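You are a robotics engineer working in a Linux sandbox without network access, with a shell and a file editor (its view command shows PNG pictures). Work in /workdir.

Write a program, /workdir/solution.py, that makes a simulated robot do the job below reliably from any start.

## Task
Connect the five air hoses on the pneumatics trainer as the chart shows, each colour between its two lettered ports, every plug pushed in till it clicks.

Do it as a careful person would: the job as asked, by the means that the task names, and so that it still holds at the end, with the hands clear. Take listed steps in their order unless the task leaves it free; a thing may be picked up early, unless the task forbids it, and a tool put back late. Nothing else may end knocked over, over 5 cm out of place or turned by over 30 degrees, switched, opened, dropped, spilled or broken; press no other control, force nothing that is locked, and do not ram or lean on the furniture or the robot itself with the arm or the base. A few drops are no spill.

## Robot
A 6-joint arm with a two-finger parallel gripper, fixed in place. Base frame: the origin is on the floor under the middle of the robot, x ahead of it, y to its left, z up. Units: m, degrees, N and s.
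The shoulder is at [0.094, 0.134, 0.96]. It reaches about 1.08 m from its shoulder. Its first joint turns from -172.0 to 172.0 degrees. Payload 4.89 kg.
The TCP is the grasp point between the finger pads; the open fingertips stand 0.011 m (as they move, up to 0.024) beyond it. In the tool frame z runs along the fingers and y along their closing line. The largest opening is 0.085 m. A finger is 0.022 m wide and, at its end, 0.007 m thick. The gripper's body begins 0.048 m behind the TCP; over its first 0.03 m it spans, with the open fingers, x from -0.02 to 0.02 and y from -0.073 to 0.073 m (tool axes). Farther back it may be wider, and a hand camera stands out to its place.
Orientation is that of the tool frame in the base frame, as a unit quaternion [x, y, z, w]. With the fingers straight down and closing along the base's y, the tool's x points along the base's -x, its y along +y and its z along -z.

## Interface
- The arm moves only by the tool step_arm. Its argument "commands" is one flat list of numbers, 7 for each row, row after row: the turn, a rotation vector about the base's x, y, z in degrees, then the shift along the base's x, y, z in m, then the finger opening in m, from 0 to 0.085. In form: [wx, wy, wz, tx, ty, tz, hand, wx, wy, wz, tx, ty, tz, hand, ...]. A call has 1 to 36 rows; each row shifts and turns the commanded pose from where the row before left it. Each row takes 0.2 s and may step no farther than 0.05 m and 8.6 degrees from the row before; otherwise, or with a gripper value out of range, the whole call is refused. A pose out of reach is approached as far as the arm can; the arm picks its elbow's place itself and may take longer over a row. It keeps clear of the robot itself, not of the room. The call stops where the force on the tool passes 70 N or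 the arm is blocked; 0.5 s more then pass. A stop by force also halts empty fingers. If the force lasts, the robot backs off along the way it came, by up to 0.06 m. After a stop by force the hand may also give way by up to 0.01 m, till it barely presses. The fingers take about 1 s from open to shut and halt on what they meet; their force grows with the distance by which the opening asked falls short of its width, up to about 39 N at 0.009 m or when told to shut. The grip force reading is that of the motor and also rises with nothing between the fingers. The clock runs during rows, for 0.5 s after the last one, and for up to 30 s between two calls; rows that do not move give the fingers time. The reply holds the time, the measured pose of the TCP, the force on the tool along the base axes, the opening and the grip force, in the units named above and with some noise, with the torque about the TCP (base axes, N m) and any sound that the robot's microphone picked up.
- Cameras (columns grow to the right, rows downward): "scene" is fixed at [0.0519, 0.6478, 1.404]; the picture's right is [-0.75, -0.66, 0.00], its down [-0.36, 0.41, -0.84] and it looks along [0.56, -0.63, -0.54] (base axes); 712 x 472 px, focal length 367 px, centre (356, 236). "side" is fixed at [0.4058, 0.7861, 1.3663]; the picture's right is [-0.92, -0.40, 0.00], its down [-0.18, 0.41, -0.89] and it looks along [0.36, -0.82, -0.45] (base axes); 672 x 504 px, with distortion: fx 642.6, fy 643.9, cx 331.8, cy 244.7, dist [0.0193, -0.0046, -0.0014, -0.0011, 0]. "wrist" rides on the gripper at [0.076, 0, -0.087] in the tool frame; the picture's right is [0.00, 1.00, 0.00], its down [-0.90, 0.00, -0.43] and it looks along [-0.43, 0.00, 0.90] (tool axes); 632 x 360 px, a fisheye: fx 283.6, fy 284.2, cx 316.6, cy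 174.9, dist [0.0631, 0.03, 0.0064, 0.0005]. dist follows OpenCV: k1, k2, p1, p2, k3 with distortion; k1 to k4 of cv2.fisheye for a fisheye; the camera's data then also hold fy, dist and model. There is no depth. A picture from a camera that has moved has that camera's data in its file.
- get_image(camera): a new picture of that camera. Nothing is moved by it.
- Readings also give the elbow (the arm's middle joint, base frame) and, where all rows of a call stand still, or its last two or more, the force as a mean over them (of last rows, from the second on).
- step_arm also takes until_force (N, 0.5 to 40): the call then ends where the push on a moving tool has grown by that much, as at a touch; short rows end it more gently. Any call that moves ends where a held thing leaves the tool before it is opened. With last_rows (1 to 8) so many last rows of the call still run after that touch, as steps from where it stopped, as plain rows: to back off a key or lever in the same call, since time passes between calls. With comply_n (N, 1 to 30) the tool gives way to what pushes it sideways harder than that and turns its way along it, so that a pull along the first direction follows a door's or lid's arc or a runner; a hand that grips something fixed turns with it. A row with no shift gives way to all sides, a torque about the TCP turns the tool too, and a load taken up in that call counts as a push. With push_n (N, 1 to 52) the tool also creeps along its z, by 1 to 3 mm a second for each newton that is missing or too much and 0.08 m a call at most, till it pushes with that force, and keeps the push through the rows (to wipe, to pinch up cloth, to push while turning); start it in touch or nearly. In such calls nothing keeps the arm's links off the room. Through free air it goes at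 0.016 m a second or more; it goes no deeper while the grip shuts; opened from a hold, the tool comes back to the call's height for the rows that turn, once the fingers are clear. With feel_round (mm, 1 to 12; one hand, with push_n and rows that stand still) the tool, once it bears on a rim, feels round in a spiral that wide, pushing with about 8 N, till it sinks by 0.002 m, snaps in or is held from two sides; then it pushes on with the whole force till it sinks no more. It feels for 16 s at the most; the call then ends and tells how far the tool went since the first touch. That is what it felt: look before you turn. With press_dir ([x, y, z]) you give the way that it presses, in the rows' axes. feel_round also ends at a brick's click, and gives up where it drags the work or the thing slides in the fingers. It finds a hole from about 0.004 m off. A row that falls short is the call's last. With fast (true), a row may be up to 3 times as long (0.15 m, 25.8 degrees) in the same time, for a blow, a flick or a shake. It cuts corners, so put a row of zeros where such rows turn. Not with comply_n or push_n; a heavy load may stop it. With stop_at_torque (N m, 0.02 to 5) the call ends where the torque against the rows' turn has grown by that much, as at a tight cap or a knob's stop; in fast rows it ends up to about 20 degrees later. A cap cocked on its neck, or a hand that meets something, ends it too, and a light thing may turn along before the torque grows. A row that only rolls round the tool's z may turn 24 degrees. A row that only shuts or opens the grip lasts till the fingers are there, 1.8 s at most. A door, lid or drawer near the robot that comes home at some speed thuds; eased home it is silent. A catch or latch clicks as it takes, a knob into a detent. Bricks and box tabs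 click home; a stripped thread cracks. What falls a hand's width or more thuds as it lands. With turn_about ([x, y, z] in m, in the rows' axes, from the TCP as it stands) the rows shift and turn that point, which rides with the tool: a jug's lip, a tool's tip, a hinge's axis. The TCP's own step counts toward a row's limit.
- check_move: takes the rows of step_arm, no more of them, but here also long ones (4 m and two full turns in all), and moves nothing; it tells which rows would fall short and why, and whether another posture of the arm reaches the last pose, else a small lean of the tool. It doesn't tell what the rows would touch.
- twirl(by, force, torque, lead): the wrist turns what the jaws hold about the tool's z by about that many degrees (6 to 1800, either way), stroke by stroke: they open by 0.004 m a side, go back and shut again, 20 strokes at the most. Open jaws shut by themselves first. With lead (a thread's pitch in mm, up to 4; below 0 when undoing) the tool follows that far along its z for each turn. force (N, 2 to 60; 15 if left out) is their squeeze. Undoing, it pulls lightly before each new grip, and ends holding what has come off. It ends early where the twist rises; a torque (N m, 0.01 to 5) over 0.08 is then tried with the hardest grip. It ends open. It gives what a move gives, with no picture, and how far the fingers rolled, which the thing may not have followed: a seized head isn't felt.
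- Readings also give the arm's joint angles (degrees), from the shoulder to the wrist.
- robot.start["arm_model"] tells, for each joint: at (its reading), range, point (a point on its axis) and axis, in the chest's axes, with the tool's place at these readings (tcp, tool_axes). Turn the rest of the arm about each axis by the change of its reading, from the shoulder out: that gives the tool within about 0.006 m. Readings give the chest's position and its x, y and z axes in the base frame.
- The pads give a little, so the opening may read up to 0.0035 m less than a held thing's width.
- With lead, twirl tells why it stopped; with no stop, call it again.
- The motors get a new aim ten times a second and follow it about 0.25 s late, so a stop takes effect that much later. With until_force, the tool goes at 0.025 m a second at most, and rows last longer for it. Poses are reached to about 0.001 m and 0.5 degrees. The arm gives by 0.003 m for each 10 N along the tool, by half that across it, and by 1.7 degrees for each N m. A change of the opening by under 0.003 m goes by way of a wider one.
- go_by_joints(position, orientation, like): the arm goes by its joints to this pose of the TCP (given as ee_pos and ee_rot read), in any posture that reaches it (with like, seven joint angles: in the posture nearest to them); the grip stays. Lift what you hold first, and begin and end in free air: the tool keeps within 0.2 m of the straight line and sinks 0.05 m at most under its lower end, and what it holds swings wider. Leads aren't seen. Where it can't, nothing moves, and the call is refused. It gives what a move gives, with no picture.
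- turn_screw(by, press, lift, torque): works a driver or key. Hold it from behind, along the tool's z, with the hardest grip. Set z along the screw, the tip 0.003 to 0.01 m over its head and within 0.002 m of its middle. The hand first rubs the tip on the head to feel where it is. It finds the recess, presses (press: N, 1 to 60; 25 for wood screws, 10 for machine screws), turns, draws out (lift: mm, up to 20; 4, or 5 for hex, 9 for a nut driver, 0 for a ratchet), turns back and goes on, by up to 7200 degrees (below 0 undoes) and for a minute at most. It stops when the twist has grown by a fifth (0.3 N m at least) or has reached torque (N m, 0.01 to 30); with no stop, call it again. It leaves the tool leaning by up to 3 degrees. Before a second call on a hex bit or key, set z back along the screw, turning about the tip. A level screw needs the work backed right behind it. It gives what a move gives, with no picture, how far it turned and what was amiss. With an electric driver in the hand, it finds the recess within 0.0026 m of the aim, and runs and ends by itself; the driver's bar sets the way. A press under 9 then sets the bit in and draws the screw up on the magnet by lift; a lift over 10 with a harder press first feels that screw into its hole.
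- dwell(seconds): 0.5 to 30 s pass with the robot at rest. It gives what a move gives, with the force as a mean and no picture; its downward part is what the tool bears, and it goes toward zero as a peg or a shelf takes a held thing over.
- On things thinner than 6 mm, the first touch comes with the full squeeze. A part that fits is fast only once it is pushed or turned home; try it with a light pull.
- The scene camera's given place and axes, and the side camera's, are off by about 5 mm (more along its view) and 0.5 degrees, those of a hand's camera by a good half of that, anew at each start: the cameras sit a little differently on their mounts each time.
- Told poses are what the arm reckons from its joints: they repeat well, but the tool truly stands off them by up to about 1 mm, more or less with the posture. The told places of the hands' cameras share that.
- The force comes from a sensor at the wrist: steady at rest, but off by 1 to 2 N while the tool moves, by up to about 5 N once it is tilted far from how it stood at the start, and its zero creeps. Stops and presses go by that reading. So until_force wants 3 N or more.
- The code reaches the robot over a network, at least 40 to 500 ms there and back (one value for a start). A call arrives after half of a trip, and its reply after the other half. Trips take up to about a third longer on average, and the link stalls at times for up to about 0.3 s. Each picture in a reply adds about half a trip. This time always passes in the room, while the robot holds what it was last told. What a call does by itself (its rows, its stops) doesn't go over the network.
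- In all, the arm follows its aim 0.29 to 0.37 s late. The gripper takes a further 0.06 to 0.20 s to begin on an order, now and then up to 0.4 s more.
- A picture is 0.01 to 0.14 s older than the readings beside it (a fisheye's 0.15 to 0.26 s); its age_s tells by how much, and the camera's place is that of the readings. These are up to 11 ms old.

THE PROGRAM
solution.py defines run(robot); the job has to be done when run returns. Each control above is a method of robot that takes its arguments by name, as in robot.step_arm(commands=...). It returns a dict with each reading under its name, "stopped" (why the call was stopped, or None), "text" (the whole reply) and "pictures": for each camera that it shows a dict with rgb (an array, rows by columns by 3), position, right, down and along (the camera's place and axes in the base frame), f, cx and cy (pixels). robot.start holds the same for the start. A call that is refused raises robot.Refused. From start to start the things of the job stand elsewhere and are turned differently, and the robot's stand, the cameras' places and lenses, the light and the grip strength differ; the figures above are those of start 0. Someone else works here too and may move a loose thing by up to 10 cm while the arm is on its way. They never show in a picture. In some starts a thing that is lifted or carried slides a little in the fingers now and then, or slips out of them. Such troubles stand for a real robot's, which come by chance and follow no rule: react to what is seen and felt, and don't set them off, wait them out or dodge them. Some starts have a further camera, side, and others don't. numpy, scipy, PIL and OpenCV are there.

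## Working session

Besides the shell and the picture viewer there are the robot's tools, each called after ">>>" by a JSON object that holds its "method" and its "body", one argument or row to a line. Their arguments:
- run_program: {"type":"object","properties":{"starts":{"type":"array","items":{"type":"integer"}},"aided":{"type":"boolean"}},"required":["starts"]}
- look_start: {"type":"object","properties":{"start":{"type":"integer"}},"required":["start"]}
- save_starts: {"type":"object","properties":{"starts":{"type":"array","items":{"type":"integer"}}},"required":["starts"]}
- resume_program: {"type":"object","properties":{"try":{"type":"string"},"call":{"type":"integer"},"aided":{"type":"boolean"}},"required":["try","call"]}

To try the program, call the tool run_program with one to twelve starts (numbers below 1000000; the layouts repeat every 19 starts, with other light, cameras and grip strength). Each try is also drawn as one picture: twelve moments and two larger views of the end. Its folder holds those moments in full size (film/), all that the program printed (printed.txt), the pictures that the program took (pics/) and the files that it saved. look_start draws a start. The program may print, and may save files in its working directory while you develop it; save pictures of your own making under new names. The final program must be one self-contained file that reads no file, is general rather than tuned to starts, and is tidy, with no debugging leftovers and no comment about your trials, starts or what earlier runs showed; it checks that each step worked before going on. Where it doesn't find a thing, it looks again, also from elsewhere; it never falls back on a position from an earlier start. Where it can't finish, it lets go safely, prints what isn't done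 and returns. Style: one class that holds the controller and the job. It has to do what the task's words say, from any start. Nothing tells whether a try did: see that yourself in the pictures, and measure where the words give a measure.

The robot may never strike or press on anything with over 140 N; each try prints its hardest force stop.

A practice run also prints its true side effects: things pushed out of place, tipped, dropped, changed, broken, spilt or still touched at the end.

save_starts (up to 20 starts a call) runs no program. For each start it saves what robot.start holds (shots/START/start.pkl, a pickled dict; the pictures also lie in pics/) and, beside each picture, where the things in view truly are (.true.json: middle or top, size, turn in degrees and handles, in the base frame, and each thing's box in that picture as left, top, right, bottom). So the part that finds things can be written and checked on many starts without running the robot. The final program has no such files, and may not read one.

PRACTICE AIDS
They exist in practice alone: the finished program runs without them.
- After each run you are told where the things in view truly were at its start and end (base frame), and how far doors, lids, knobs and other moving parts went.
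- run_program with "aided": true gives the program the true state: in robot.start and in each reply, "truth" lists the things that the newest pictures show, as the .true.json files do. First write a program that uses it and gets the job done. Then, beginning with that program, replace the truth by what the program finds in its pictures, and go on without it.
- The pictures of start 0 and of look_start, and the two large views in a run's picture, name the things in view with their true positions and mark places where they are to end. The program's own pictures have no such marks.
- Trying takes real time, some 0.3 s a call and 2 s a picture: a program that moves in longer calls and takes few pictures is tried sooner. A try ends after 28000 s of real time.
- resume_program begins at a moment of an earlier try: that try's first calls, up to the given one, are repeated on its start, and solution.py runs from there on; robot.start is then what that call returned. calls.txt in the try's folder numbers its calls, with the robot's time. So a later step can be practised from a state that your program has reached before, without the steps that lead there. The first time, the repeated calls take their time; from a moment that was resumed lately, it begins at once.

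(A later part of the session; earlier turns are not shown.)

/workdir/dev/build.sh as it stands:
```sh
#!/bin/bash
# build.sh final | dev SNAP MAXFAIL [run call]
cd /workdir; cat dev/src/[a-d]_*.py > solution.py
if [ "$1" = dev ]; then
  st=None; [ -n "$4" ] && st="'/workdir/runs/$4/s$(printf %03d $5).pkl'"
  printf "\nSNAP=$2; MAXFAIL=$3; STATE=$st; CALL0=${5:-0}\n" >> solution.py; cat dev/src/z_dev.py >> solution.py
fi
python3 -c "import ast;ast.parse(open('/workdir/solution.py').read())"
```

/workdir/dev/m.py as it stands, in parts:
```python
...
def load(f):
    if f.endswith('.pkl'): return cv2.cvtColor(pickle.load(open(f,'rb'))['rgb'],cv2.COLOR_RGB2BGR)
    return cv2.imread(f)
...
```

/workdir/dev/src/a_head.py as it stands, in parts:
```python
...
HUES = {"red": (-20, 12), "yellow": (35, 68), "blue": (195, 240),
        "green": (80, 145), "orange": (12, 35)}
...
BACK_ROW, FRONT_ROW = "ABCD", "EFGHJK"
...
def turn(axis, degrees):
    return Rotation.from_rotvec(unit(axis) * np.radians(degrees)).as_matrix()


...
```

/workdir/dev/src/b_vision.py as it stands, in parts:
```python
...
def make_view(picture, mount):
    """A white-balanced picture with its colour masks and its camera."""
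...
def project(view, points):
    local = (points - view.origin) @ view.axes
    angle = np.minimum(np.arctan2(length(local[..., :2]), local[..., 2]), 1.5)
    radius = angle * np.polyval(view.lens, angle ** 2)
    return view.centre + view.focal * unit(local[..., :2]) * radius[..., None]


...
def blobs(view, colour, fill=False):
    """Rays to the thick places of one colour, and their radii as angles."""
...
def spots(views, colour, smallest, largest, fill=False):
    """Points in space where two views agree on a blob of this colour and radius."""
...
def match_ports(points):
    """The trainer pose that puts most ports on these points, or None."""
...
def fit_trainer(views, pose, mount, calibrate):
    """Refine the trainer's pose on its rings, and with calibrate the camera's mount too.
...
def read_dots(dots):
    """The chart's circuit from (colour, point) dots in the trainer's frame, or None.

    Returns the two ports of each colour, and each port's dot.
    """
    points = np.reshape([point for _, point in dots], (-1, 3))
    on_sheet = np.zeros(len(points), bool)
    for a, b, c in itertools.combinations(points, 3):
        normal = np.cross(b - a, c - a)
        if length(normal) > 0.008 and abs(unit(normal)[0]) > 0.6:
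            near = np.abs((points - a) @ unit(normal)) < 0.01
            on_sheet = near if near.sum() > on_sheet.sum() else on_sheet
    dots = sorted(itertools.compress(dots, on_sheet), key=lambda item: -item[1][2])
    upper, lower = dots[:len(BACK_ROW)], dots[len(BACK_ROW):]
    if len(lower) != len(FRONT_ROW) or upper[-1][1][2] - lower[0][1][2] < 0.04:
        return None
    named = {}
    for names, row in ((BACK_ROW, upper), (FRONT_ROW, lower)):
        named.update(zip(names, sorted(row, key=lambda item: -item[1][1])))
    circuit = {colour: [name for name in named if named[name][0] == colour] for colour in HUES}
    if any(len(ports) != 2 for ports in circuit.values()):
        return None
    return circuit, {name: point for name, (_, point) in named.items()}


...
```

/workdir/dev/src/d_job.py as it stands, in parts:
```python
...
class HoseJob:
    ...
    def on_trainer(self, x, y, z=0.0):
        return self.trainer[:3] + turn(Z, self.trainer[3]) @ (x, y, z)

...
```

```bash
cd /workdir && cat dev/src/c_arm.py dev/src/z_dev.py
```

```text
# ------------------------------------------------------------ arm and obstacles

def measure_arm(start):
    """The arm's link lengths and joint ranges, from the model that the robot gives."""
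    model = start["arm_model"]
    point, axis = np.array(model["point"]), np.array(model["axis"])
    to_tool = np.array(model["tcp"]) - point[5]
    return SimpleNamespace(
        base=np.array(start["chest position"]) + point[0],
        upper=length(np.cross(point[3] - point[1], axis[1])),
        fore=length(np.cross(point[4] - point[3], axis[1])),
        offset=(point[5] - point[0]) @ axis[1],
        wrist=abs(to_tool @ axis[5]), tool=to_tool @ axis[6], ranges=np.array(model["range"]))


def arm_spheres(arm, position, axes):
    """Spheres (x, y, z, radius) round the wrist and forearm, or None out of easy reach."""
    hub = position - arm.tool * axes[:, 2] - arm.base
    swing = bearing(hub) - np.degrees(np.arcsin(min(arm.offset / length(hub[:2]), 1.0)))
    ahead, left = heading(swing), heading(swing + 90)
    link = unit(np.cross(left, axes[:, 2]))
    knuckle = hub + arm.wrist * link
    end = knuckle - arm.offset * left
    reach = length(end)
    if not 0.25 < reach < arm.upper + arm.fore - 0.008 or abs(left @ axes[:, 2]) > 0.92:
        return None
    slope = np.arctan2(end[2], end @ ahead) + np.arccos(
        (arm.upper ** 2 + reach ** 2 - arm.fore ** 2) / (2 * arm.upper * reach))
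    elbow = arm.upper * (np.cos(slope) * ahead + np.sin(slope) * Z)
    roll = np.degrees(np.arctan2(np.cross(link, axes[:, 0]) @ axes[:, 2], link @ axes[:, 0]))
    if abs(roll) > arm.ranges[-1, 1] - 10:
        return None
    centres = np.vstack([np.linspace(hub + 0.09 * axes[:, 2], hub - 0.03 * axes[:, 2], 5),
                         np.linspace(hub, knuckle + 0.03 * link, 5),
                         np.linspace(knuckle, end - 0.03 * left, 6), np.linspace(end, elbow, 10)])
    return np.column_stack([centres + arm.base, np.full(len(centres), 0.06)])


def hand_spheres(opening):
    """Spheres (x, y, z, radius) that cover the hand and its camera, in the tool frame."""
    def block(xs, ys, zs, radius, spacing):
        ticks = [np.linspace(a, b, int(np.ceil(abs(b - a) / spacing)) + 1) for a, b in (xs, ys, zs)]
        return [point + (radius,) for point in itertools.product(*ticks)]

    gap = opening / 2
    finger = np.array(
        block((-0.011, 0.011), (gap, gap + 0.007), (-0.012, FINGERTIP), 0.0, 0.008)
        + block((-0.009, 0.009), (gap + 0.012,) * 2, (-0.012, 0.011), 0.003, 0.009)
        + block((-0.016, 0.016), (gap + 0.003, gap + 0.03), (-0.04, -0.02), 0.005, 0.011)
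        + block((-0.018, 0.018), (0.005, max(0.056, gap + 0.03)), (-0.09, -0.045), 0.006, 0.012))
    angles = np.linspace(0, 2 * np.pi, 18, endpoint=False)
    body = [(0.036 * np.cos(a), 0.036 * np.sin(a), z, 0.007)
            for a in angles for z in np.linspace(-0.15, -0.095, 5)]
    connector = block((-0.054, -0.04), (-0.014, 0.014), (-0.12, -0.085), 0.006, 0.014)
    camera = block((0.083, 0.083), (-0.005, 0.005), (-0.1, -0.1), 0.023, 0.01)
    stalk = np.linspace((0.04, 0, -0.127, 0.011), (0.07, 0, -0.108, 0.011), 4)
    return np.vstack([finger, finger * [1, -1, 1, 1], body, connector, camera, stalk])


def make_box(origin, axes, xs, ys, zs):
    limits = np.array([xs, ys, zs], float)
    return origin + axes @ limits.mean(axis=1), axes, np.ptp(limits, axis=1) / 2


def box_distance(box, points):
    centre, axes, half = box
    beyond = np.abs((points - centre) @ axes) - half
    return length(np.maximum(beyond, 0)) + np.minimum(beyond.max(axis=-1), 0)


def blend(start, end, fractions):
    """Tool poses between two, with the roll never passing through the wrist's far side."""
    def split(axes):
        hinge = np.cross(-Z, axes[:, 2])
        tilt = unit(hinge) * np.arctan2(length(hinge), -axes[2, 2])
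        return np.append(tilt, bearing(-Rotation.from_rotvec(-tilt).apply(axes[:, 0])))

    first, last = split(start[1]), split(end[1])
    poses = []
    for fraction in fractions:
        mixed = first + fraction * (last - first)
        poses.append((start[0] + fraction * (end[0] - start[0]),
                      Rotation.from_rotvec(mixed[:3]).as_matrix() @ hand_axes(mixed[3], 0)))
    return poses


def pose_steps(poses):
    """Turn (degrees) and shift from each pose to the next, as step_arm takes them."""
    return np.array([np.concatenate([Rotation.from_matrix(b[1] @ a[1].T).as_rotvec(degrees=True),
                                     b[0] - a[0]]) for a, b in zip(poses, poses[1:])])


def step_count(start, end, stride, degrees):
    steps = pose_steps(blend(start, end, np.linspace(0, 1, 7)))
    return int(6 * max(length(steps[:, :3]).max() / degrees, length(steps[0, 3:]) / stride)) + 1


def grip_pose(centre, axis, slant, roll=0.0, bite=0.0055):
    """The tool pose that pinches a rod with the lower corners of the pads.

    The hand leans back over the rod's tail by slant and sideways by roll; the
    corners reach bite beyond its axis.
    """
    above = turn(axis, roll) @ unit(Z - 0.05 * X * abs(axis[2]) - axis * axis[2])
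    above = unit(above - axis * (above @ axis))
    cos, sin = np.cos(np.radians(slant)), np.sin(np.radians(slant))
    x, z = cos * axis + sin * above, sin * axis - cos * above
    steepness = max(abs(sin / cos), 1e-6)
    along_tip = min(bite / steepness, 2 * FINGER_HALF_WIDTH * cos)
    way = 1.0 if slant >= 0 else -1.0
    corner = centre - bite * above - way * axis * (along_tip - bite * steepness) / 2
    return corner + way * FINGER_HALF_WIDTH * x - FINGERTIP * z, np.column_stack([x, np.cross(z, x), z])


def raised(pose, height):
    return pose[0] + height * Z, pose[1]




# ======================= DEV =======================
import pickle, time, sys, traceback
np.set_printoptions(precision=4, suppress=True, linewidth=200)
_LOG = open('log.txt', 'w')
class _Proxy:
    def __init__(s, r): s.r = r; s.start = r.start; s.Refused = r.Refused; s.n = CALL0; s.truth = None
    def __getattr__(s, k):
        f = getattr(s.r, k)
        def g(**kw):
            o = f(**kw); s.n += 1
            if k == 'get_image':
                s.truth = o.get('truth'); P = dict(o['pictures'][kw['camera']]); P['truth'] = s.truth; P['p'], P['R'] = s.job.pose; P['mount'] = s.job.mount
                P['held'] = s.job.held and (s.job.held.plug.colour, *s.job.held_plug())
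                pickle.dump(P, open(f'c{s.n:03d}{kw["camera"][:2]}.pkl', 'wb'))
            else:
                ex = [l[:150] for l in o['text'].split('\n') if not l.startswith(('time_s', 'ee_', 'wrist_', 'width', 'gripper_f', 'joint', 'elbow', 'chest', 'mean f')) and 'changed by as much' not in l]
                if ex: s.job.log('   >', ex, o.get('wrist_force'))
            return o
        return g
class Dev(HoseJob):
    def log(s, *a): print(f'[{s.robot.n} {s.reply["time_s"]:.0f}s]', *a, file=_LOG, flush=True)
    def snap(s):
        if SNAP: s.robot.get_image(camera='side' if 'side' in s.cams else 'scene'); s.log('snap')
    def true(s, colour): return [(t['centre'], t['tilt']) for t in s.robot.truth or [] if t['name'] == colour + ' hose plug']
    def survey(s):
        if STATE: s.__dict__.update(pickle.load(open(STATE, 'rb'))); return
        s.cams = list(s.robot.start['pictures'])
        super().survey(); s.log('survey', s.trainer, s.mount, s.circuit)
    def advance(s, colour):
        import zlib
        pickle.dump({k: v for k, v in s.__dict__.items() if k not in ('robot', 'reply', 'pose', 'hands', 'fails')}, open(f's{s.robot.n:03d}.pkl', 'wb'))
        s.log('=== advance', colour, ''.join(s.filled), f'real {time.time()-T0:.0f}')
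        try: super().advance(colour)
        except RuntimeError as e:
            s.log('!!! FAIL', e); s.snap(); s.fails += 1
            if s.fails > MAXFAIL: raise KeyError('too many failures')
            raise
    def locate(s, colour):
        P = super().locate(colour)
        for p in P: s.log('plug', p.centre, p.axis, round(p.score, 2), 'local', s.from_trainer(p.centre).round(3), min(s.true(colour), key=lambda t: length(t[0]-p.centre), default=''))
        return P
    def pick(s, g):
        s.log('pick', g.plug.centre, 'slant', g.slant, 'roll', g.roll, g.opening, 'pinch', round(g.pinch, 2)); super().pick(g)
        s.log('held', g.centre, g.axis, g.width, s.reply['gripper_force'])
    def check_grip(s, v):
        c = s.held_plug()[0]; t = min(s.true(s.held.plug.colour), key=lambda t: length(t[0]-c), default=None)
        if t: s.log('true-held', (t[0]-c)*1000, t[1])
        if SNAP > 1: s.snap()
        return super().check_grip(v)
    def insert(s, port):
        super().insert(port); s.log('inserted', port); s.snap()
def run(robot):
    global T0; T0 = time.time()
    r = _Proxy(robot); j = Dev(r); r.job = j; j.fails = 0
    try: j.run()
    except KeyError: traceback.print_exc(limit=-1)
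    j.log('END', j.filled, j.attempts, f'real {time.time()-T0:.0f}'); print('filled', len(j.filled), 'fails', j.fails, f'real {time.time()-T0:.0f}')
```

```bash
cd /workdir && cat dev/src/d_job.py
```

```text
# ----------------------------------------------------------------------- job

HANG = 0.25          # how far the free plug of a lifted hose hangs under the held one
TAIL_REACH = 0.235   # how far from the first port the free plug is laid down
CRUISE = 0.24        # height over the table at which the fingers clear connected hoses
CELL = 0.002
ATTEMPTS = 14


class HoseJob:
    """Controls the arm and connects the hoses.  A step that fails raises RuntimeError."""

    def __init__(self, robot):
        self.robot = robot
        self.arm = measure_arm(robot.start)
        self.note(robot.start)
        self.opening = WIDE_OPEN
        self.hands = {}
        self.mount = np.zeros(6)
        self.trainer = None
        self.table = None
        self.chart = []
        self.circuit = {}
        self.filled = {}
        self.whereabouts = {}
        self.attempts = dict.fromkeys(HUES, 0)
        self.held = None

    # ---- moving

    def note(self, reply):
        self.reply = reply
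        self.pose = np.array(reply["ee_pos"], float), Rotation.from_quat(reply["ee_rot"]).as_matrix()

    def send(self, steps, **options):
        """Run the steps; returns why they were stopped, if they were."""
        rows = np.column_stack([steps, np.full(len(steps), self.opening)])
        for first in range(0, len(rows), 36):
            self.note(self.robot.step_arm(commands=rows[first:first + 36].ravel().tolist(), **options))
            if self.held and self.reply["width"] < 0.6 * self.held.width:
                self.held = None
                raise RuntimeError("it slipped out of the fingers")
            if self.reply["stopped"]:
                break
        return self.reply["stopped"]

    def move(self, *poses, stride=0.04, rest=2):
        """Go straight through the poses, easing in and out."""
        stops = [self.pose, *poses]
        counts = [step_count(a, b, stride, 7.5) for a, b in zip(stops, stops[1:])]
        bounds = np.concatenate([[0], np.cumsum(counts)])
        progress = np.cumsum(np.convolve(np.ones(bounds[-1]), np.ones(5 if self.held else 1)))
        track = [self.pose]
        for done in progress * bounds[-1] / progress[-1]:
            leg = min(np.searchsorted(bounds, done) - 1, len(counts) - 1)
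            track += blend(stops[leg], stops[leg + 1], [(done - bounds[leg]) / counts[leg]])
        stopped = self.send(np.vstack([pose_steps(track), np.zeros((rest, 6))]))
        if stopped or length(self.pose[0] - poses[-1][0]) > 0.01:
            raise RuntimeError(f"the arm did not get there: {stopped}")

    def creep(self, shift, force, stride=0.001):
        """Shift the tool until it meets this force; tells whether it did."""
        count = int(length(shift) / stride) + 1
        return bool(self.send(np.tile(np.append(np.zeros(3), shift / count), (count, 1)),
                              until_force=force))

    def set_fingers(self, opening):
        self.opening = opening
        self.send(np.zeros((2, 6)))

    def travel(self, pose):
        """Go to a pose through free air, if need be by way of higher ones."""
        def over(stop, height):
            top = np.append(stop[0][:2], max(stop[0][2], self.table + height))
            return [(top, stop[1]), (top, self.carry_axes(top)), (top - 0.08 * X, self.carry_axes(top))]

        routes = [[pose]]
        for height in (0.12, CRUISE + 0.02, CRUISE + 0.12):
            ups, downs = over(self.pose, height), over(pose, height)
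            routes += [[stop, pose] for stop in downs + ups]
            routes += [[up, down, pose] for up in ups for down in downs]
        for mind_hoses in (True, False):
            for route in routes if mind_hoses else routes[::-1]:
                if self.route_is_free([self.pose] + route, mind_hoses):
                    return self.move(*route)
        raise RuntimeError("no free way for the arm")

    def carry_axes(self, position):
        return hand_axes(0.7 * bearing(position - self.arm.base), 25)

    # ---- the room as the planner knows it

    def on_trainer(self, x, y, z=0.0):
        return self.trainer[:3] + turn(Z, self.trainer[3]) @ (x, y, z)

    def from_trainer(self, points):
        return (points - self.trainer[:3]) @ turn(Z, self.trainer[3])

    def mouth(self, port):
        return self.on_trainer(*PORTS[port], PORT_HEIGHT)

    def obstacles(self):
        parts = [((-0.111, 0.111), (-0.211, 0.211), (-0.02, 0.0115)),   # board
                 ((-0.062, -0.028), (-0.178, 0.021), (0, 0.044)),       # main valve
                 ((-0.062, -0.028), (0.057, 0.188), (0, 0.044)),        # start valve
                 ((-0.063, -0.027), (0.06, 0.096), (0, 0.059)),         # its button, with room to spare
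                 ((0.041, 0.079), (0.042, 0.19), (0, 0.044)),           # air supply
                 ((0.044, 0.076), (0.05, 0.082), (0, 0.059)),           # its gauge
                 ((0.042, 0.078), (-0.195, 0.023), (0, 0.044))]         # cylinder
        parts += [((x - 0.009, x + 0.009), (y - 0.009, y + 0.009),
                   (0, PORT_HEIGHT + (0.045 if name in self.filled else 0.0)))
                  for name, (x, y) in PORTS.items() if not (self.held and name == self.held.port)]
        axes = turn(Z, self.trainer[3])
        return [make_box(self.trainer[:3], axes, *part) for part in parts] + self.chart

    def body_spheres(self, pose, opening):
        links = arm_spheres(self.arm, *pose)
        if links is None:
            return None
        if opening not in self.hands:
            self.hands[opening] = hand_spheres(max(opening, 2 * PLUG_RADIUS))
        hand = self.hands[opening]
        return np.vstack([np.column_stack([pose[0] + hand[:, :3] @ pose[1].T, hand[:, 3]]), links])

    def clearance(self, pose, opening, extra=()):
        """The room between the robot and all hard things; below zero where it cannot be."""
        spheres = self.body_spheres(pose, opening)
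        if spheres is None:
            return -1.0
        points = spheres[:, :3]
        height = points[:, 2] - self.table
        gaps = [height + 0.001, np.maximum(self.on_map(self.bulk, points), height - 0.055)]
        gaps += [box_distance(box, points) for box in [*self.obstacles(), *extra]]
        return np.min(np.min(gaps, axis=0) - spheres[:, 3])

    def hose_space(self):
        """Boxes round the room that connected hoses may take up."""
        sides = [PORTS[port][1] for port in self.filled]
        return [make_box(self.trainer[:3], turn(Z, self.trainer[3]), (-0.13, 0.13),
                         (min(sides) - 0.07, max(sides) + 0.07), (0, CRUISE - 0.05))] if sides else []

    def route_is_free(self, route, mind_hoses=False):
        extra = self.hose_space() if mind_hoses else []
        least = min(0.01, min(self.clearance(end, self.opening, extra) for end in (route[0], route[-1])) - 0.001)
        least = max(least, -0.1)
        for start, end in zip(route, route[1:]):
            fractions = np.linspace(0, 1, step_count(start, end, 0.02, 8) + 1)[1:]
            if any(self.clearance(pose, self.opening, extra) < least for pose in blend(start, end, fractions)):
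                return False
        return True

    def start_map(self):
        """A grid over the table round the trainer that tells where each colour lies."""
        self.corner = self.trainer[:2] - (0.26, 0.85)
        self.cells = self.corner + CELL * np.moveaxis(np.indices((340, 850)), 0, -1)
        self.litter = {name: np.zeros(self.cells.shape[:2], bool) for name in [*HUES, "other"]}
        self.bulk = np.ones(self.cells.shape[:2])

    def update_map(self, views):
        floor = np.dstack([self.cells, np.full(self.cells.shape[:2], self.table)])
        seen = np.array([in_sight(view, floor) & (length(floor - view.origin) < 0.5) for view in views])
        fresh = seen.sum(axis=0) >= 2
        unseen = ~seen[:, fresh]
        layers = [[project(view, floor[fresh] + height * Z) for view in views]
                  for height in (0.0, 0.003, 0.006, 0.01, 0.014, 0.018)]
        for name, grid in self.litter.items():
            hits = [[sample(view.mask[name], pixels) > 0.2 for view, pixels in zip(views, layer)]
                    for layer in layers]
            grid[fresh] = (np.array(hits) | unseen).all(axis=1).any(axis=0)
        local = self.from_trainer(floor)
        beside = np.abs(local[..., 1]) > 0.26
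        dense = np.any([cv2.blur(self.litter[colour].astype(np.float32), (35, 35)) > 0.55
                        for colour in HUES], axis=0) & beside
        self.bulk = self.distances(dense) - 0.035

    def distances(self, grid):
        return CELL * np.minimum(cv2.distanceTransform((~grid).astype(np.uint8), cv2.DIST_L2, 5), 500)

    def litter_distances(self, names):
        return self.distances(np.any([self.litter[name] for name in names], axis=0))

    def on_map(self, grid, points):
        index = np.moveaxis((np.atleast_2d(points)[..., :2] - self.corner) / CELL, -1, 0)
        return ndimage.map_coordinates(grid, index, order=1, mode="nearest")

    # ---- looking

    def look(self):
        return make_view(self.robot.get_image(camera="wrist")["pictures"]["wrist"], self.mount)

    def look_from(self, eye, target, yaw=None):
        """A picture of target, with the camera as near to eye as is safe."""
        self.opening = WIDE_OPEN
        inward = -unit((eye - self.arm.base) * (1, 1, 0))
        yaw = 0.5 * bearing(-inward) if yaw is None else yaw
        offsets = sorted(itertools.product(np.arange(0, 0.3, 0.025), np.arange(0, 0.2, 0.03)), key=sum)
        for back, up in offsets:
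            place = eye + back * inward + up * Z
            sight = target - place
            lean = np.degrees(np.arctan2(sight @ heading(yaw), -sight[2]))
            for below_middle in (15, 3):
                axes = hand_axes(yaw, np.clip(lean - below_middle, -20, 50))
                pose = place - axes @ CAMERA_IN_HAND, axes
                if self.clearance(pose, WIDE_OPEN, self.hose_space()) > 0.015:
                    self.travel(pose)
                    return self.look()
        raise RuntimeError("no place to look from")

    def find_trainer(self):
        """Look over the table from well above until the pattern of the ports shows."""
        views = []
        self.move((np.append(self.pose[0][:2], max(self.pose[0][2], self.arm.base[2] + 0.24)), self.pose[1]))
        for x, y in ((0.55, 0.1), (0.57, -0.08), (0.66, 0.02), (0.6, 0.28), (0.6, -0.26), (0.42, 0.0)):
            self.move((self.arm.base + (x, y, 0.24), hand_axes(0, 12)))
            views.append(self.look())
            pose = match_ports(spots(views[-3:], "blue", 0.004, 0.011, fill=True))
            if pose is not None:
                pose, _, agreeing = fit_trainer(views[-3:], pose, self.mount, calibrate=True)
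                if agreeing >= 9:
                    self.trainer, self.table = pose, pose[2]
                    return views[-3:]
        raise RuntimeError("the trainer was not found")

    def read_chart(self):
        """Read which ports each colour joins, and note where the chart stands."""
        axes = turn(Z, self.trainer[3])
        self.chart = [make_box(self.trainer[:3], axes, (0.1, 0.45), (-0.3, 0.3), (0, 0.29))]
        views = []
        for x, y, z in ((-0.16, -0.07, 0.36), (-0.16, 0.07, 0.36), (-0.1, -0.04, 0.29), (-0.08, 0.1, 0.33),
                        (-0.08, -0.1, 0.38), (-0.2, 0.03, 0.3)):
            views.append(self.look_from(self.on_trainer(x, y, z), self.on_trainer(0.13, 0, 0.08), self.trainer[3]))
            dots = [(colour, point) for colour in HUES
                    for point in self.from_trainer(spots(views[-2:], colour, 0.0055, 0.012))
                    if 0.1 < point[0] < 0.42 and abs(point[1]) < 0.3 and 0.085 < point[2] < 0.25]
            reading = read_dots(dots)
            if reading:
                break
        else:
            raise RuntimeError("the chart could not be read")
        self.circuit, dots = reading
        rise = np.mean([dots[name] for name in BACK_ROW], 0) - np.mean([dots[name] for name in FRONT_ROW], 0)
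        skew = bearing(dots["E"] - dots["K"] + dots["A"] - dots["D"]) - 90
        lean = np.arctan2(rise @ heading(skew), rise[2])
        middle = (dots["E"] + dots["K"]) / 2 - 0.007 * Y
        foot = self.on_trainer(*(middle - middle[2] * (Z + np.tan(lean) * heading(skew))))
        axes = axes @ turn(Z, skew)
        self.chart = [make_box(foot, axes @ turn(Y, np.degrees(lean)), (-0.006, 0.02), (-0.218, 0.218), (0, 0.325)),
                      make_box(foot, axes, (0.1, 0.22), (-0.2, 0.2), (0, 0.17))]
        return views

    def survey(self):
        """Find the trainer, the chart and the hoses, and calibrate the camera on the ports."""
        views = self.find_trainer()
        self.start_map()
        views += self.read_chart()
        for eye, yaw in (((-0.03, 0.13, 0.28), -75), ((-0.18, 0.08, 0.17), 0), ((-0.18, -0.08, 0.17), 0),
                         ((-0.04, 0.0, 0.25), 0), ((-0.03, -0.13, 0.28), 75)):
            views.append(self.look_from(self.on_trainer(*eye), self.on_trainer(-0.02, 0, PORT_HEIGHT), yaw))
        self.trainer, self.mount, agreeing = fit_trainer(views, self.trainer, self.mount, calibrate=True)
        if agreeing < 25:
            raise RuntimeError("the ports were not seen well enough")
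        self.table = self.trainer[2]
        for side in (-1, 1):
            self.scan(self.on_trainer(0.03, 0.39 * side), Y, HUES, height=0.3)

    def is_loose_place(self, point):
        """Whether a plug seen here can be a loose one: not on the chart, in a block or in a port."""
        x, y, z = self.from_trainer(point)
        if not (-0.3 < x < 0.3 and abs(y) < 0.8 and -0.002 < z < 0.14):
            return False
        if any(length(point - self.mouth(port) - BODY_END * Z) < 0.012 for port in self.filled):
            return False
        return min(box_distance(box, point) for box in self.obstacles()) > 0.002

    def scan(self, target, across, colours, height=0.23):
        """Look at a place from both sides; returns the loose plugs of these colours there."""
        across = unit(across * (1, 1, 0))
        middle = np.append(target[:2], self.table + height) - 0.03 * X
        eyes = sorted((middle + 0.1 * across, middle - 0.1 * across), key=lambda eye: length(eye - self.pose[0]))
        views = [self.look_from(eye, target) for eye in eyes]
        plugs = [plug for colour in colours for plug in find_plugs(views, colour, self.is_loose_place)]
        baseline = views[1].origin - views[0].origin
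        if len(colours) == 1 and (not plugs or any(length(np.cross(baseline, plug.axis)) < 0.11 or plug.score < 0.9
                                                   for plug in plugs)):
            aside = unit(np.cross(baseline, Z))
            views.append(self.look_from(middle - 0.13 * aside * np.sign(aside @ (middle - self.arm.base)), target))
            plugs = find_plugs(views, colours[0], self.is_loose_place)
        self.update_map(views)
< truncated lines 289-347 >
...tre, plug.axis, slant, roll)
            away = pose[1] @ (np.sin(np.radians(slant)), 0, -np.cos(np.radians(slant)))
            away = unit(away + Z * abs(plug.axis[2]))
            if any(self.clearance((pose[0] + back * away, pose[1]), opening) < 0 for back in (0, 0.015, 0.035)):
                continue
            pinch = 0.0
            if crowding is not None:
                jaws = np.array(list(itertools.product(
                    np.linspace(-0.011, 0.011, 7), np.linspace(-1, 1, 15) * (opening / 2 + 0.007), (0.012, 0.018, FINGERTIP))))
                jaws = pose[0] + jaws @ pose[1].T
                low = jaws[jaws[:, 2] < self.table + 0.009]
                pinch = np.clip(1 - self.on_map(crowding, low) / 0.003, 0, 1).mean() if len(low) else 0.0
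            options.append(SimpleNamespace(
                plug=plug, slant=slant, roll=roll, opening=opening, away=away, pinch=pinch,
                centre=(plug.centre - pose[0]) @ pose[1], axis=plug.axis @ pose[1],
                cost=rank + abs(roll) / 5 + 150 * (0.03 - opening) + 60 * pinch - 5 * plug.score))
            if crowding is None:
                break
        return sorted(options, key=lambda option: option.cost)

    def plan_tail(self, colour, grip):
        """Which port takes the first plug, and where on the table the other is laid."""
        room = self.litter_distances([name for name in HUES if name != colour])
        choices = []
        for port in self.circuit[colour]:
            x, y = PORTS[port]
            for angle, reach in itertools.product(np.radians(np.arange(-40, 41, 5)), (TAIL_REACH - 0.025, TAIL_REACH)):
                local = np.array([x + reach * np.sin(angle), y + np.sign(y) * reach * np.cos(angle), PLUG_REST])
                if local[0] < -0.07 or abs(local[1]) < 0.29:
                    continue
                centre = self.on_trainer(*local)
                axis = unit((centre - self.mouth(port)) * (1, 1, 0))
                free = self.on_map(room, centre + np.outer((-0.015, 0, 0.02), axis)).min()
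                cost = (abs(angle) + 10 * abs(local[0]) - 100 * min(free, 0.04) - 20 * abs(y)
                        - 10 * reach - (port in BACK_ROW))
                choices.append((cost, port, SimpleNamespace(centre=centre, axis=axis, score=1.0)))
        usable = [port for port in self.circuit[colour] if self.insertion_yaw(grip, port) is not None]
        for _, port, tail in sorted(choices, key=lambda choice: choice[0]):
            if port in usable and self.grip_options(tail, (45,)):
                return port, tail
        return None, None

    def plan_rest(self, colour, grip):
        """A free place to lay the held plug so that it can be gripped for a port from there."""
        room = self.litter_distances([name for name in HUES if name != colour])
        own = self.litter_distances([colour, "other"])
        anchor, plug = self.anchor(colour), grip.plug
        source = self.mouth(anchor) if anchor else plug.centre - 0.13 * plug.axis
        choices = []
        for x, y, side in itertools.product(np.arange(-0.075, 0.08, 0.015), np.arange(0.27, 0.58, 0.02), (-1, 1)):
            centre = np.append(self.on_trainer(x, side * y)[:2], self.table + PLUG_REST)
            pull = (centre - source) * (1, 1, 0)
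            if anchor and not 0.16 < length(pull) < TAIL_REACH + 0.005:
                continue
            for bend in range(-60, 61, 15):
                axis = heading(bearing(pull) + bend)
                body = centre + np.outer((-0.015, 0, 0.02), axis)
                cost = ((bend / 40) ** 2 + 12 * length(centre - plug.centre) * (not anchor)
                        + 30 * max(0.17 - length(pull), 0) - 120 * min(self.on_map(room, body).min(), 0.035)
                        - 60 * min(self.on_map(own, body).min(), 0.03))
                choices.append((cost, SimpleNamespace(centre=centre, axis=axis, score=1.0)))
        for _, rest in sorted(choices, key=lambda choice: choice[0]):
            turned = (SimpleNamespace(centre=rest.centre, axis=turn(Z, angle) @ rest.axis, score=1.0)
                      for angle in (-20, 20))
            if all(self.grip_options(other, (40,)) for other in turned) and self.grip_options(rest, (grip.slant,)):
                return rest
        raise RuntimeError("no free place to lay it")

    # ---- handling a plug

    def held_plug(self):
        return self.pose[0] + self.pose[1] @ self.held.centre, self.pose[1] @ self.held.axis

    def pick(self, grip):
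        """Grip the plug, after a last look that it still lies there, and lift it a little."""
        plug = grip.plug
        pose = grip_pose(plug.centre, plug.axis, grip.slant, grip.roll)
        self.opening = grip.opening
        self.travel((pose[0] + 0.03 * grip.away, pose[1]))
        view = self.look()
        centre, axis = fit_plug([view], plug.colour, plug.centre, plug.axis, slack=0.002, swing=0.03)
        if plug_score([view], plug.colour, centre[None], axis[None])[0] < min(0.7, plug.score - 0.2):
            raise RuntimeError("the plug is no longer where it was seen")
        sight = centre - view.origin
        centre = centre + sight * ((plug.centre - centre) @ grip.away) / (sight @ grip.away)
        axis = unit(axis * (1, 1, 0)) if plug.level else axis
        pose = grip_pose(centre, axis, grip.slant, grip.roll)
        self.move((pose[0] + 0.016 * grip.away, pose[1]), rest=0)
        touched = self.creep(pose[0] + 0.004 * grip.away - self.pose[0], 4, stride=0.002)
        touched = touched or self.creep(pose[0] - 0.005 * plug.level * grip.away - self.pose[0], 3.5, stride=0.0007)
        short = (self.pose[0] - pose[0]) @ grip.away
        if short > 0.002:
            raise RuntimeError("the fingers met something beside the plug")
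        if touched:
            if plug.level:
                centre = centre + (short + 0.001) * Z
            self.move((pose[0] + (short + 0.0013) * grip.away, pose[1]), rest=0)
        self.set_fingers(0.0)
        grip.width, grip.port = self.reply["width"], None
        if not 0.0095 < grip.width < 0.0165:
            raise RuntimeError("the fingers did not close on the plug alone")
        grip.centre = (centre - self.pose[0]) @ self.pose[1] * (1, 0, 1)
        grip.axis = unit(axis @ self.pose[1] * (1, 0, 1))
        self.held = grip
        grip.marks = plug_marks(self.look(), plug.colour, *self.held_plug())
        self.move((self.pose[0] + 0.03 * grip.away, self.pose[1]), rest=0)

    def check_grip(self, view):
        """Make sure that the plug sits in the fingers as it did, but for a slide along its axis."""
        grip = self.held
        marks = plug_marks(view, grip.plug.colour, *self.held_plug())
        if marks is None or grip.marks is None:
            raise RuntimeError("the plug does not show between the fingers")
        self.log("marks", grip.marks * 1000, marks * 1000)

    def lay_tail(self, port, tail):
        """Lift the whole hose, set its free plug down at the tail's place and draw it toward the port."""
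        colour = self.held.plug.colour
        top = self.table + HANG + 0.08
        start = self.pose[0]
        landing = np.append((tail.centre + 0.035 * tail.axis)[:2], top)
        stops = [np.append(start[:2], top), landing - 0.04 * heading(0.7 * bearing(landing))]
        sides = self.from_trainer(np.array(stops))[:, 1]
        if sides[0] * sides[1] < 0 or abs(sides[0]) < 0.22:
            height = HANG + (CRUISE - 0.02 if self.filled else 0.14)
            stops[1:1] = [self.on_trainer(-0.05, side, height) for side in np.clip(sides, -0.33, 0.33)]
        poses = [self.within_reach(stop) for stop in stops]
        self.move(self.within_reach(start + 0.08 * Z), *poses, stride=0.025, rest=6)
        hanging = self.hanging_plug(colour)
        self.log("hanging", hanging - self.pose[0], landing - hanging)
        shift = (landing - hanging) * (1, 1, 0)
        touchdown = self.pose[0] + shift + (self.table + PLUG_END - hanging[2]) * Z
        self.move(self.within_reach(self.pose[0] + shift), self.within_reach(touchdown - 0.005 * Z), stride=0.015, rest=0)
        self.whereabouts[colour] = tail.centre, tail.axis
        yaw = self.insertion_yaw(self.held, port)
        end = self.upright_pose(self.held, self.mouth(port) + (PLUG_END + 0.05) * Z + 0.03 * tail.axis, yaw)
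        arc = blend(self.pose, end, np.linspace(0, 1, 7)[1:])
        arc = [raised(pose, 0.1 * part * (1 - part)) for pose, part in zip(arc, np.linspace(0, 1, 7)[1:])]
        self.move(*arc, stride=0.015, rest=0)

    def within_reach(self, position):
        """A carrying pose at this position, or as near to it as the arm reaches."""
        outward = unit((position - self.arm.base) * (1, 1, 0))
        for back, lean in itertools.product(np.arange(0, 0.3, 0.01), (25, 32, 40)):
            pose = position - back * outward, hand_axes(0.7 * bearing(outward), lean)
            if self.clearance(pose, self.opening) > 0.01 and arm_spheres(self.arm, pose[0] + 0.01 * outward, pose[1]) is not None:
                return pose
        raise RuntimeError("out of the arm's reach")

    def hanging_plug(self, colour):
        """Where the free plug hangs under the hand: as seen, or else as expected."""
        centre, axis = self.held_plug()
        expected = centre - 0.04 * axis * (1, 1, 0) - (HANG + 0.02) * Z
        view = self.look()
        directions, sizes = blobs(view, colour)
        reach = (expected[2] - view.origin[2]) / np.minimum(directions[:, 2], -0.01)
        points = (view.origin + reach[:, None] * directions)[(reach * sizes > 0.0055) & (reach * sizes < 0.012)]
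        points = points[length(points - expected) < 0.08]
        if len(points) == 0:
            return expected
        return points[plug_score([view], colour, points, -Z[None]).argmax()]

    def carry_tethered(self, port, anchor):
        """Bring the second plug over its port without stretching the hose."""
        yaw = self.insertion_yaw(self.held, port)
        centre, root = self.held_plug()[0], self.mouth(anchor)
        outward = (centre - root) * (1, 1, 0)
        first = root + unit(outward) * min(length(outward), 0.15) + 0.13 * Z
        last = self.mouth(port) + 0.13 * Z
        stops = [self.upright_pose(self.held, point, yaw) for point in (first, (first + last) / 2 + 0.06 * Z, last)]
        self.move(*stops, stride=0.02, rest=0)

    def insert(self, port):
        """Push the held plug into the port until it clicks, let go and draw back."""
        grip = self.held
        yaw = self.insertion_yaw(grip, port)
        grip.port = port
        for attempt in range(3):
            hover = self.upright_pose(grip, self.mouth(port) + (PLUG_END + 0.006) * Z, yaw)
            self.move(raised(hover, 0.03), hover, stride=0.015)
            view = self.look()
            self.check_grip(view)
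            self.move(hover, rest=0)
            self.creep(-0.02 * Z, 4)
            clicked = "heard" in self.reply
            self.log("touch", self.from_trainer(self.held_plug()[0] - PLUG_END * Z) - self.from_trainer(self.mouth(port)))
            self.send(np.zeros((10, 6)), push_n=20, feel_round=4, press_dir=[0, 0, -1])
            clicked = clicked or "heard" in self.reply
            self.log("pushed", self.from_trainer(self.held_plug()[0] - PLUG_END * Z) - self.from_trainer(self.mouth(port)))
            if clicked:
                break
        else:
            raise RuntimeError(f"the plug did not click into port {port}")
        self.filled[port] = grip.plug.colour
        self.held = None
        self.set_fingers(0.028)
        self.move((self.pose[0] - 0.03 * self.pose[1][:, 2], self.pose[1]), rest=0)
        self.rise()

    def rise(self):
        """Lift the hand to where it is clear of the hoses."""
        height = self.table + CRUISE - self.pose[0][2]
        if height > 0:
            top = raised(self.pose, height)
            self.move(top if self.route_is_free([self.pose, top]) else self.within_reach(top[0]), stride=0.02, rest=0)

    def lay_down(self):
        """Lay the held plug on a free place, drawing its hose behind it, and let go."""
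        grip = self.held
        colour = grip.plug.colour
        rest = self.plan_rest(colour, grip)
        self.log("rest", rest.centre, rest.axis)
        pose = grip_pose(rest.centre, rest.axis, grip.slant)
        run_up = pose[0] - 0.03 * rest.axis + 0.035 * Z, pose[1]
        self.travel(run_up if self.clearance(run_up, self.opening) > 0.005 else raised(pose, 0.035))
        self.move(raised(pose, 0.018), stride=0.015, rest=0)
        self.creep(-0.017 * Z, 4, stride=0.002)
        self.whereabouts[colour] = rest.centre, rest.axis
        self.held = None
        self.set_fingers(0.026)
        self.move(raised(self.pose, 0.033), rest=0)

    # ---- the job

    def advance(self, colour):
        """Put one plug of this hose into its port, or lay it so that this can be done next."""
        plugs = self.locate(colour)
        crowding = self.litter_distances([name for name in HUES if name != colour])
        anchor = self.anchor(colour)
        grips = [grip for plug in plugs for grip in self.grip_options(plug, (45, 40, 35, 30), crowding=crowding)]
        for grip in sorted(grips, key=lambda grip: grip.cost):
            if anchor:
                port = self.open_ports(colour)[0]
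                if self.insertion_yaw(grip, port) is not None:
                    self.pick(grip)
                    self.carry_tethered(port, anchor)
                    return self.insert(port)
            else:
                port, tail = self.plan_tail(colour, grip)
                if port:
                    self.pick(grip)
                    self.log("tail", port, tail.centre, tail.axis)
                    self.lay_tail(port, tail)
                    return self.insert(port)
        grips = [grip for plug in plugs
                 for grip in self.grip_options(plug, (0, 15, -15, -30, 30, -40), crowding=crowding)]
        if not grips:
            raise RuntimeError("its plugs cannot be gripped")
        self.pick(min(grips, key=lambda grip: grip.cost))
        self.lay_down()

    def recover(self):
        """After a failed step: put down what is held and get the hand clear."""
        if self.held:
            self.lay_down()
        elif self.opening < 0.02:
            self.set_fingers(0.026)
        self.rise()

    def next_colour(self):
        waiting = [colour for colour in ("green", "blue", "yellow", "orange", "red")
                   if self.open_ports(colour) and self.attempts[colour] < ATTEMPTS]
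        return waiting[0] if waiting else None

    def run(self):
        self.survey()
        while colour := self.next_colour():
            self.attempts[colour] += 1
            try:
                self.advance(colour)
            except RuntimeError as trouble:
                print(f"{colour} hose: {trouble}")
                self.recover()


def run(robot):
    HoseJob(robot).run()
```

```bash
cd /workdir && sed -n 284,350p dev/src/d_job.py; cat dev/t1.py; cat dev/m.py; ls runs/006_start9; cat runs/006_start9/log.txt
```

```text
                                                   for plug in plugs)):
            aside = unit(np.cross(baseline, Z))
            views.append(self.look_from(middle - 0.13 * aside * np.sign(aside @ (middle - self.arm.base)), target))
            plugs = find_plugs(views, colours[0], self.is_loose_place)
        self.update_map(views)
        for plug in plugs[::-1]:
            if plug.score > 0.85 or len(colours) == 1:
                self.whereabouts[plug.colour] = plug.centre, plug.axis
        return plugs

    def locate(self, colour):
        """The loose plugs of a hose: sought where they were last known, then all over."""
        places = [(0.0, y) for y in (0.36, 0.12, -0.12, -0.36, -0.58, 0.58)] + [(-0.15, y) for y in (0.3, 0, -0.3)]
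        for place in [None] + places:
            if place:
                self.scan(self.on_trainer(*place), Y, [colour], height=0.3)
            for _ in range(2):
                if colour in self.whereabouts:
                    centre, axis = self.whereabouts.pop(colour)
                    plugs = self.scan(centre, np.cross(axis + 0.01 * X, Z), [colour])
                    plugs = [plug for plug in plugs if length(plug.centre - centre) < 0.11]
                    if plugs:
                        return [self.settled(plug) for plug in plugs]
        raise RuntimeError("its plugs were not found")

    def settled(self, plug):
        """The plug, put exactly level on the table if it looks to lie so."""
        plug.level = abs(plug.centre[2] - self.table - PLUG_REST) < 0.003 and abs(plug.axis[2]) < 0.07
        if plug.level:
            plug.centre[2], plug.axis = self.table + PLUG_REST, unit(plug.axis * (1, 1, 0))
        plug.centre[2] = max(plug.centre[2], self.table + PLUG_REST)
        return plug

    # ---- planning

    def open_ports(self, colour):
        return [port for port in self.circuit[colour] if port not in self.filled]

    def anchor(self, colour):
        """The port that one end of this hose is already in, if any."""
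        return next((port for port in self.circuit[colour] if port in self.filled), None)

    def upright_pose(self, grip, centre, yaw):
        """The tool pose that holds the plug tip down with its middle at centre."""
        axes = hand_axes(self.trainer[3] + yaw, np.degrees(np.arctan2(grip.axis[0], grip.axis[2])))
        return centre - axes @ grip.centre, axes

    def insertion_yaw(self, grip, port):
        """The hand's heading with which the plug can go into the port, or None."""
        held, self.held = self.held, SimpleNamespace(port=port)
        try:
            for yaw in (0, 15, -15, 30, -30, 45, -45, 60, -60):
                pose = self.upright_pose(grip, self.mouth(port) + BODY_END * Z, yaw)
                if all(self.clearance(raised(pose, up), 0.028) > 0.002 for up in (0, 0.03, 0.12)):
                    return yaw
            return None
        finally:
            self.held = held

    def grip_options(self, plug, slants, rolls=(0,), crowding=None):
        """The ways to grip a plug with these slants that hit nothing, the best first."""
        options = []
        for (rank, slant), roll, opening in itertools.product(enumerate(slants), rolls, (0.03, 0.025, 0.021)):
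            pose = grip_pose(plug.centre, plug.axis, slant, roll)
            away = pose[1] @ (np.sin(np.radians(slant)), 0, -np.cos(np.radians(slant)))
            away = unit(away + Z * abs(plug.axis[2]))
            if any(self.clearance((pose[0] + back * away, pose[1]), opening) < 0 for back in (0, 0.015, 0.035)):
import pickle,time,glob
exec(open('/workdir/dev/src/a_head.py').read()); exec(open('/workdir/dev/src/b_vision.py').read())
np.set_printoptions(precision=4,suppress=True,linewidth=160)
for r in ('005_start1','005_start12','005_start16','005_start18'):
    P=[pickle.load(open(f,'rb')) for f in sorted(glob.glob(f'/workdir/runs/{r}/p*.pkl'))]
    t=time.time(); V=[make_view(p,np.zeros(6)) for p in P]
    T={(x['name'],tuple(x['centre'])):x for p in P for x in p['truth']}
    pts=spots(V[:2],'blue',0.004,0.011,True); pose=match_ports(pts); print(r,len(pts),pose,[(k[1],x['yaw']) for k,x in T.items() if 'trainer' in k[0]],time.time()-t)
    pose,mount,n=fit_trainer(V,pose,np.zeros(6),True); print(pose,mount,n,time.time()-t)
    for v in V:
        g=[(ring_pixel(v,c)-project(v,c)) for c in ring_centres(pose,PLAIN_RINGS) if ring_pixel(v,c) is not None]
        if g: print('  ',len(g),np.mean(g,0).round(2),np.std(g,0).round(2),end='')
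    print()
    Rb=turn(Z,pose[3])
    for col in HUES:
        vs=[V[4],V[6],V[7]] if col in('yellow','green','orange') else [V[4],V[8],V[9]]; t=time.time()
        for pl in find_plugs(vs,col,lambda p:0.84<p[2]<0.95):
            e=min((pl.centre-k[1] for k in T if k[0]==col+' hose plug'),key=length)
            print('   ',col,(e*1000).round(1),pl.axis,round(pl.score,2),round(time.time()-t,2))
        if r.endswith(('12','18')):
            q=(spots([V[0],V[1],V[2]],col,0.004,0.012)-pose[:3])@Rb
            print(q[(q[:,2]>0.08)&(q[:,0]<0.33)&(q[:,0]>0.1)&(abs(q[:,1])<0.27)].round(3).tolist())
import sys,cv2,pickle,numpy as np
def load(f):
    if f.endswith('.pkl'): return cv2.cvtColor(pickle.load(open(f,'rb'))['rgb'],cv2.COLOR_RGB2BGR)
    return cv2.imread(f)
def mont(ims,cols,out):
    h=max(i.shape[0] for i in ims); w=max(i.shape[1] for i in ims); rows=-(-len(ims)//cols)
    M=np.zeros((rows*h,cols*w,3),np.uint8)
    for k,i in enumerate(ims): M[k//cols*h:k//cols*h+i.shape[0],k%cols*w:k%cols*w+i.shape[1]]=i
    cv2.imwrite(out,M)
if __name__=='__main__':
    cols=int(sys.argv[1]); sc=float(sys.argv[2]); fs=sys.argv[3:]; crop=None
    if ',' in fs[0]: crop=list(map(int,fs[0].split(','))); fs=fs[1:]
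    ims=[]
    for f in fs:
        i=load(f)
        if crop: i=i[crop[1]:crop[3],crop[0]:crop[2]]
        i=cv2.resize(i,None,fx=sc,fy=sc,interpolation=cv2.INTER_CUBIC if sc>1 else cv2.INTER_AREA)
        cv2.putText(i,f.split('/')[-1][:-4],(3,13),0,0.45,(0,255,255),1); ims.append(i)
    mont(ims,cols,'/workdir/v/m.png')
c003wr.pkl
c005wr.pkl
c007wr.pkl
c009wr.pkl
c011wr.pkl
c013wr.pkl
c015wr.pkl
c017wr.pkl
calls.txt
film
film.png
log.txt
pics
printed.txt
solution.py
```

```bash
cd /workdir && python3 dev/m.py 2 1 runs/006_start9/c0{07,09,11,13}wr.pkl
cat > dev/t3.py <<'E'
import pickle,time,glob
exec(open('/workdir/dev/src/a_head.py').read()); exec(open('/workdir/dev/src/b_vision.py').read())
np.set_printoptions(precision=4,suppress=True,linewidth=160)
P=[pickle.load(open(f,'rb')) for f in sorted(glob.glob('/workdir/runs/006_start9/c*wr.pkl'))]
V=[make_view(p,np.zeros(6)) for p in P]
pose=match_ports(spots(V[:2],'blue',0.004,0.011,True)); pose,m,n=fit_trainer(V[:2],pose,np.zeros(6),True); print(pose,m,n)
print([t for t in P[0]['truth'] if 'trainer' in t['name']])
for c in HUES:
    q=(spots(V[2:4],c,0.004,0.014)-pose[:3])@turn(Z,pose[3])
    print(c,q[(q[:,2]>0.08)&(q[:,0]<0.42)&(q[:,0]>0.1)&(abs(q[:,1])<0.3)].round(3).tolist())
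    for v in V[2:4]:
        r,s=blobs(v,c); px=project(v,v.origin+r); print('   ',[(tuple(p.round().astype(int).tolist()),round(float(k*v.focal[0]),1)) for p,k in zip(px,s) if p[1]<130])
E
python3 dev/t3.py
```

```text
[ 0.684   0.0312  0.8467 -3.9689] [-0.0019 -0.0001  0.0045 -0.      0.0001 -0.    ] 16
[{'name': 'pneumatics trainer', 'centre': [0.68, 0.032, 0.879], 'size': [0.42, 0.22, 0.058], 'yaw': -94.0, 'tilt': 0, 'foot_top_z': [0.85, 0.908]}]
red [[0.255, 0.178, 0.196], [0.211, 0.183, 0.111], [0.232, -0.202, 0.115]]
    [((177, 0), 5.8), ((152, 11), 5.0)]
    [((91, 20), 5.0), ((72, 28), 5.0), ((388, 125), 4.0), ((389, 125), 4.0), ((390, 125), 4.0), ((391, 125), 4.0), ((392, 125), 4.0), ((388, 126), 4.0), ((389, 126), 4.0), ((390, 126), 4.0), ((391, 126), 4.0), ((392, 126), 4.0)]
yellow [[0.208, 0.134, 0.113], [0.212, 0.02, 0.113]]
    [((590, 13), 5.0), ((609, 16), 5.0)]
    [((537, 0), 4.0), ((324, 126), 4.0), ((341, 126), 4.0), ((342, 126), 4.0), ((343, 126), 4.0), ((344, 126), 4.0), ((345, 126), 4.0), ((346, 126), 4.0)]
blue [[0.14, 0.015, 0.082], [0.101, 0.022, 0.118], [0.232, 0.055, 0.146], [0.217, -0.026, 0.112], [0.334, -0.117, 0.326], [0.223, -0.052, 0.348], [0.187, -0.039, 0.301]]
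    [((284, 0), 4.0), ((331, 0), 3.0), ((378, 0), 5.2), ((483, 7), 4.2), ((519, 16), 6.6), ((407, 59), 8.4), ((443, 67), 14.0), ((132, 69), 4.2), ((462, 70), 15.0), ((155, 72), 4.0), ((273, 73), 3.2), ((373, 73), 4.0)]
    [((160, 0), 5.0), ((205, 0), 3.0), ((245, 0), 3.2), ((410, 0), 4.0), ((123, 13), 6.6), ((307, 51), 7.0), ((394, 56), 9.8), ((335, 57), 12.0), ((368, 60), 16.0), ((268, 70), 3.6), ((68, 78), 4.2), ((174, 78), 3.2), ((87, 80), 4.0), ((302, 127), 4.0), ((279, 128), 4.0)]
green [[0.131, -0.055, 0.092], [0.262, 0.031, 0.195], [0.215, -0.072, 0.113], [0.275, 0.297, 0.086], [0.126, -0.285, 0.165]]
    [((607, 50), 4.2), ((623, 52), 4.2), ((113, 121), 6.4), ((99, 123), 5.4)]
    [((546, 32), 4.4), ((567, 33), 4.4), ((59, 126), 5.2), ((255, 129), 4.0)]
orange [[0.217, -0.118, 0.114]]
    [((540, 29), 5.0), ((561, 32), 4.4)]
    [((456, 10), 5.2), ((483, 13), 5.0)]
```

View /workdir/v/m.png

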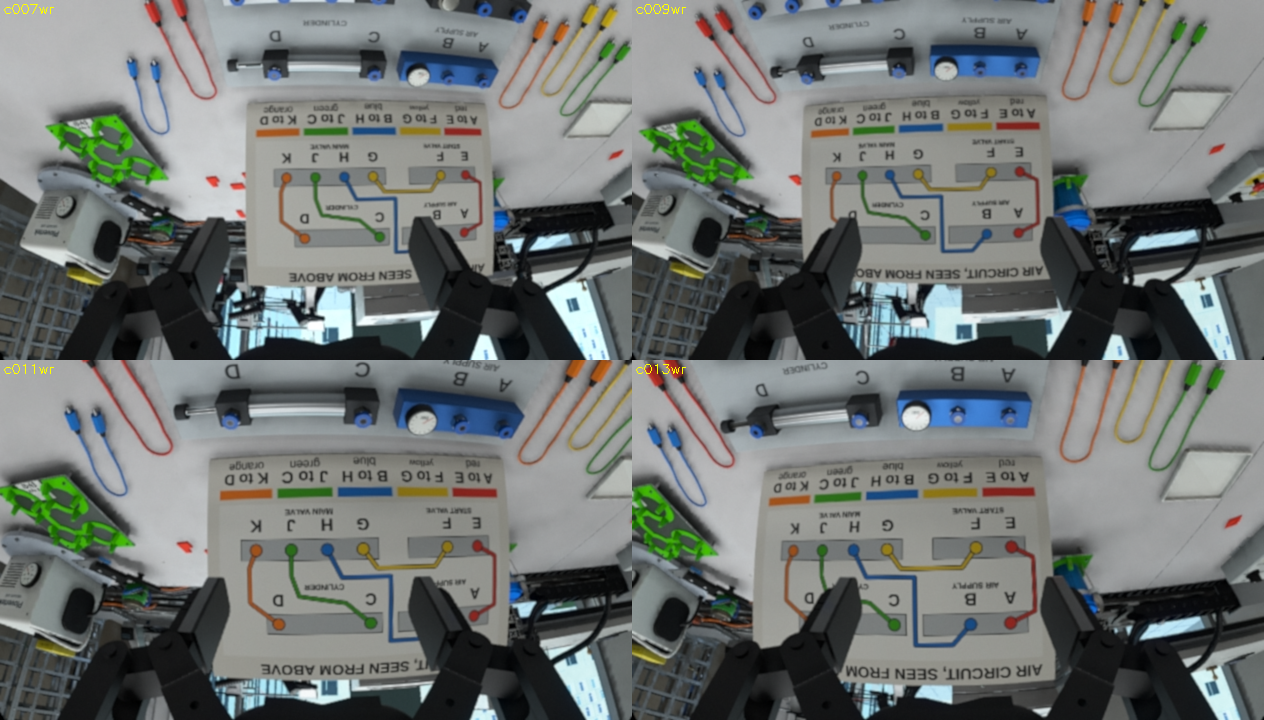

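```bash
cd /workdir && python3 - <<'E'
import re
p='dev/src/b_vision.py'; s=open(p).read()
old=s[s.index("    dots = sorted(itertools.compress(dots, on_sheet)"):s.index("    circuit = {colour: [name for name in named")]
new='''    dots, named = list(itertools.compress(dots, on_sheet)), {}
    for names in (FRONT_ROW, BACK_ROW):
        rows = [[item for item in dots if abs(item[1][2] - point[2]) < 0.008] for _, point in dots]
        row = max(rows, key=len, default=[])
        if len(row) != len(names):
            return None
        named.update(zip(names, sorted(row, key=lambda item: -item[1][1])))
        dots = [item for item in dots if item[1][2] > row[0][1][2] + 0.05]
'''
s=s.replace(old,new); open(p,'w').write(s)
p='dev/src/d_job.py'; s=open(p).read()
s=s.replace("self.on_trainer(0.13, 0, 0.08), self.trainer[3]))","self.on_trainer(0.25, 0, 0.17), self.trainer[3]))")
s=s.replace("""((-0.16, -0.07, 0.36), (-0.16, 0.07, 0.36), (-0.1, -0.04, 0.29), (-0.08, 0.1, 0.33),
                        (-0.08, -0.1, 0.38), (-0.2, 0.03, 0.3))""","""((-0.12, -0.06, 0.36), (-0.12, 0.08, 0.36), (-0.1, -0.04, 0.29), (-0.08, 0.1, 0.33),
                        (-0.08, -0.1, 0.38), (-0.2, 0.03, 0.3))""")
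open(p,'w').write(s)
E
dev/build.sh dev 2 2
```

```text
(no output)
```

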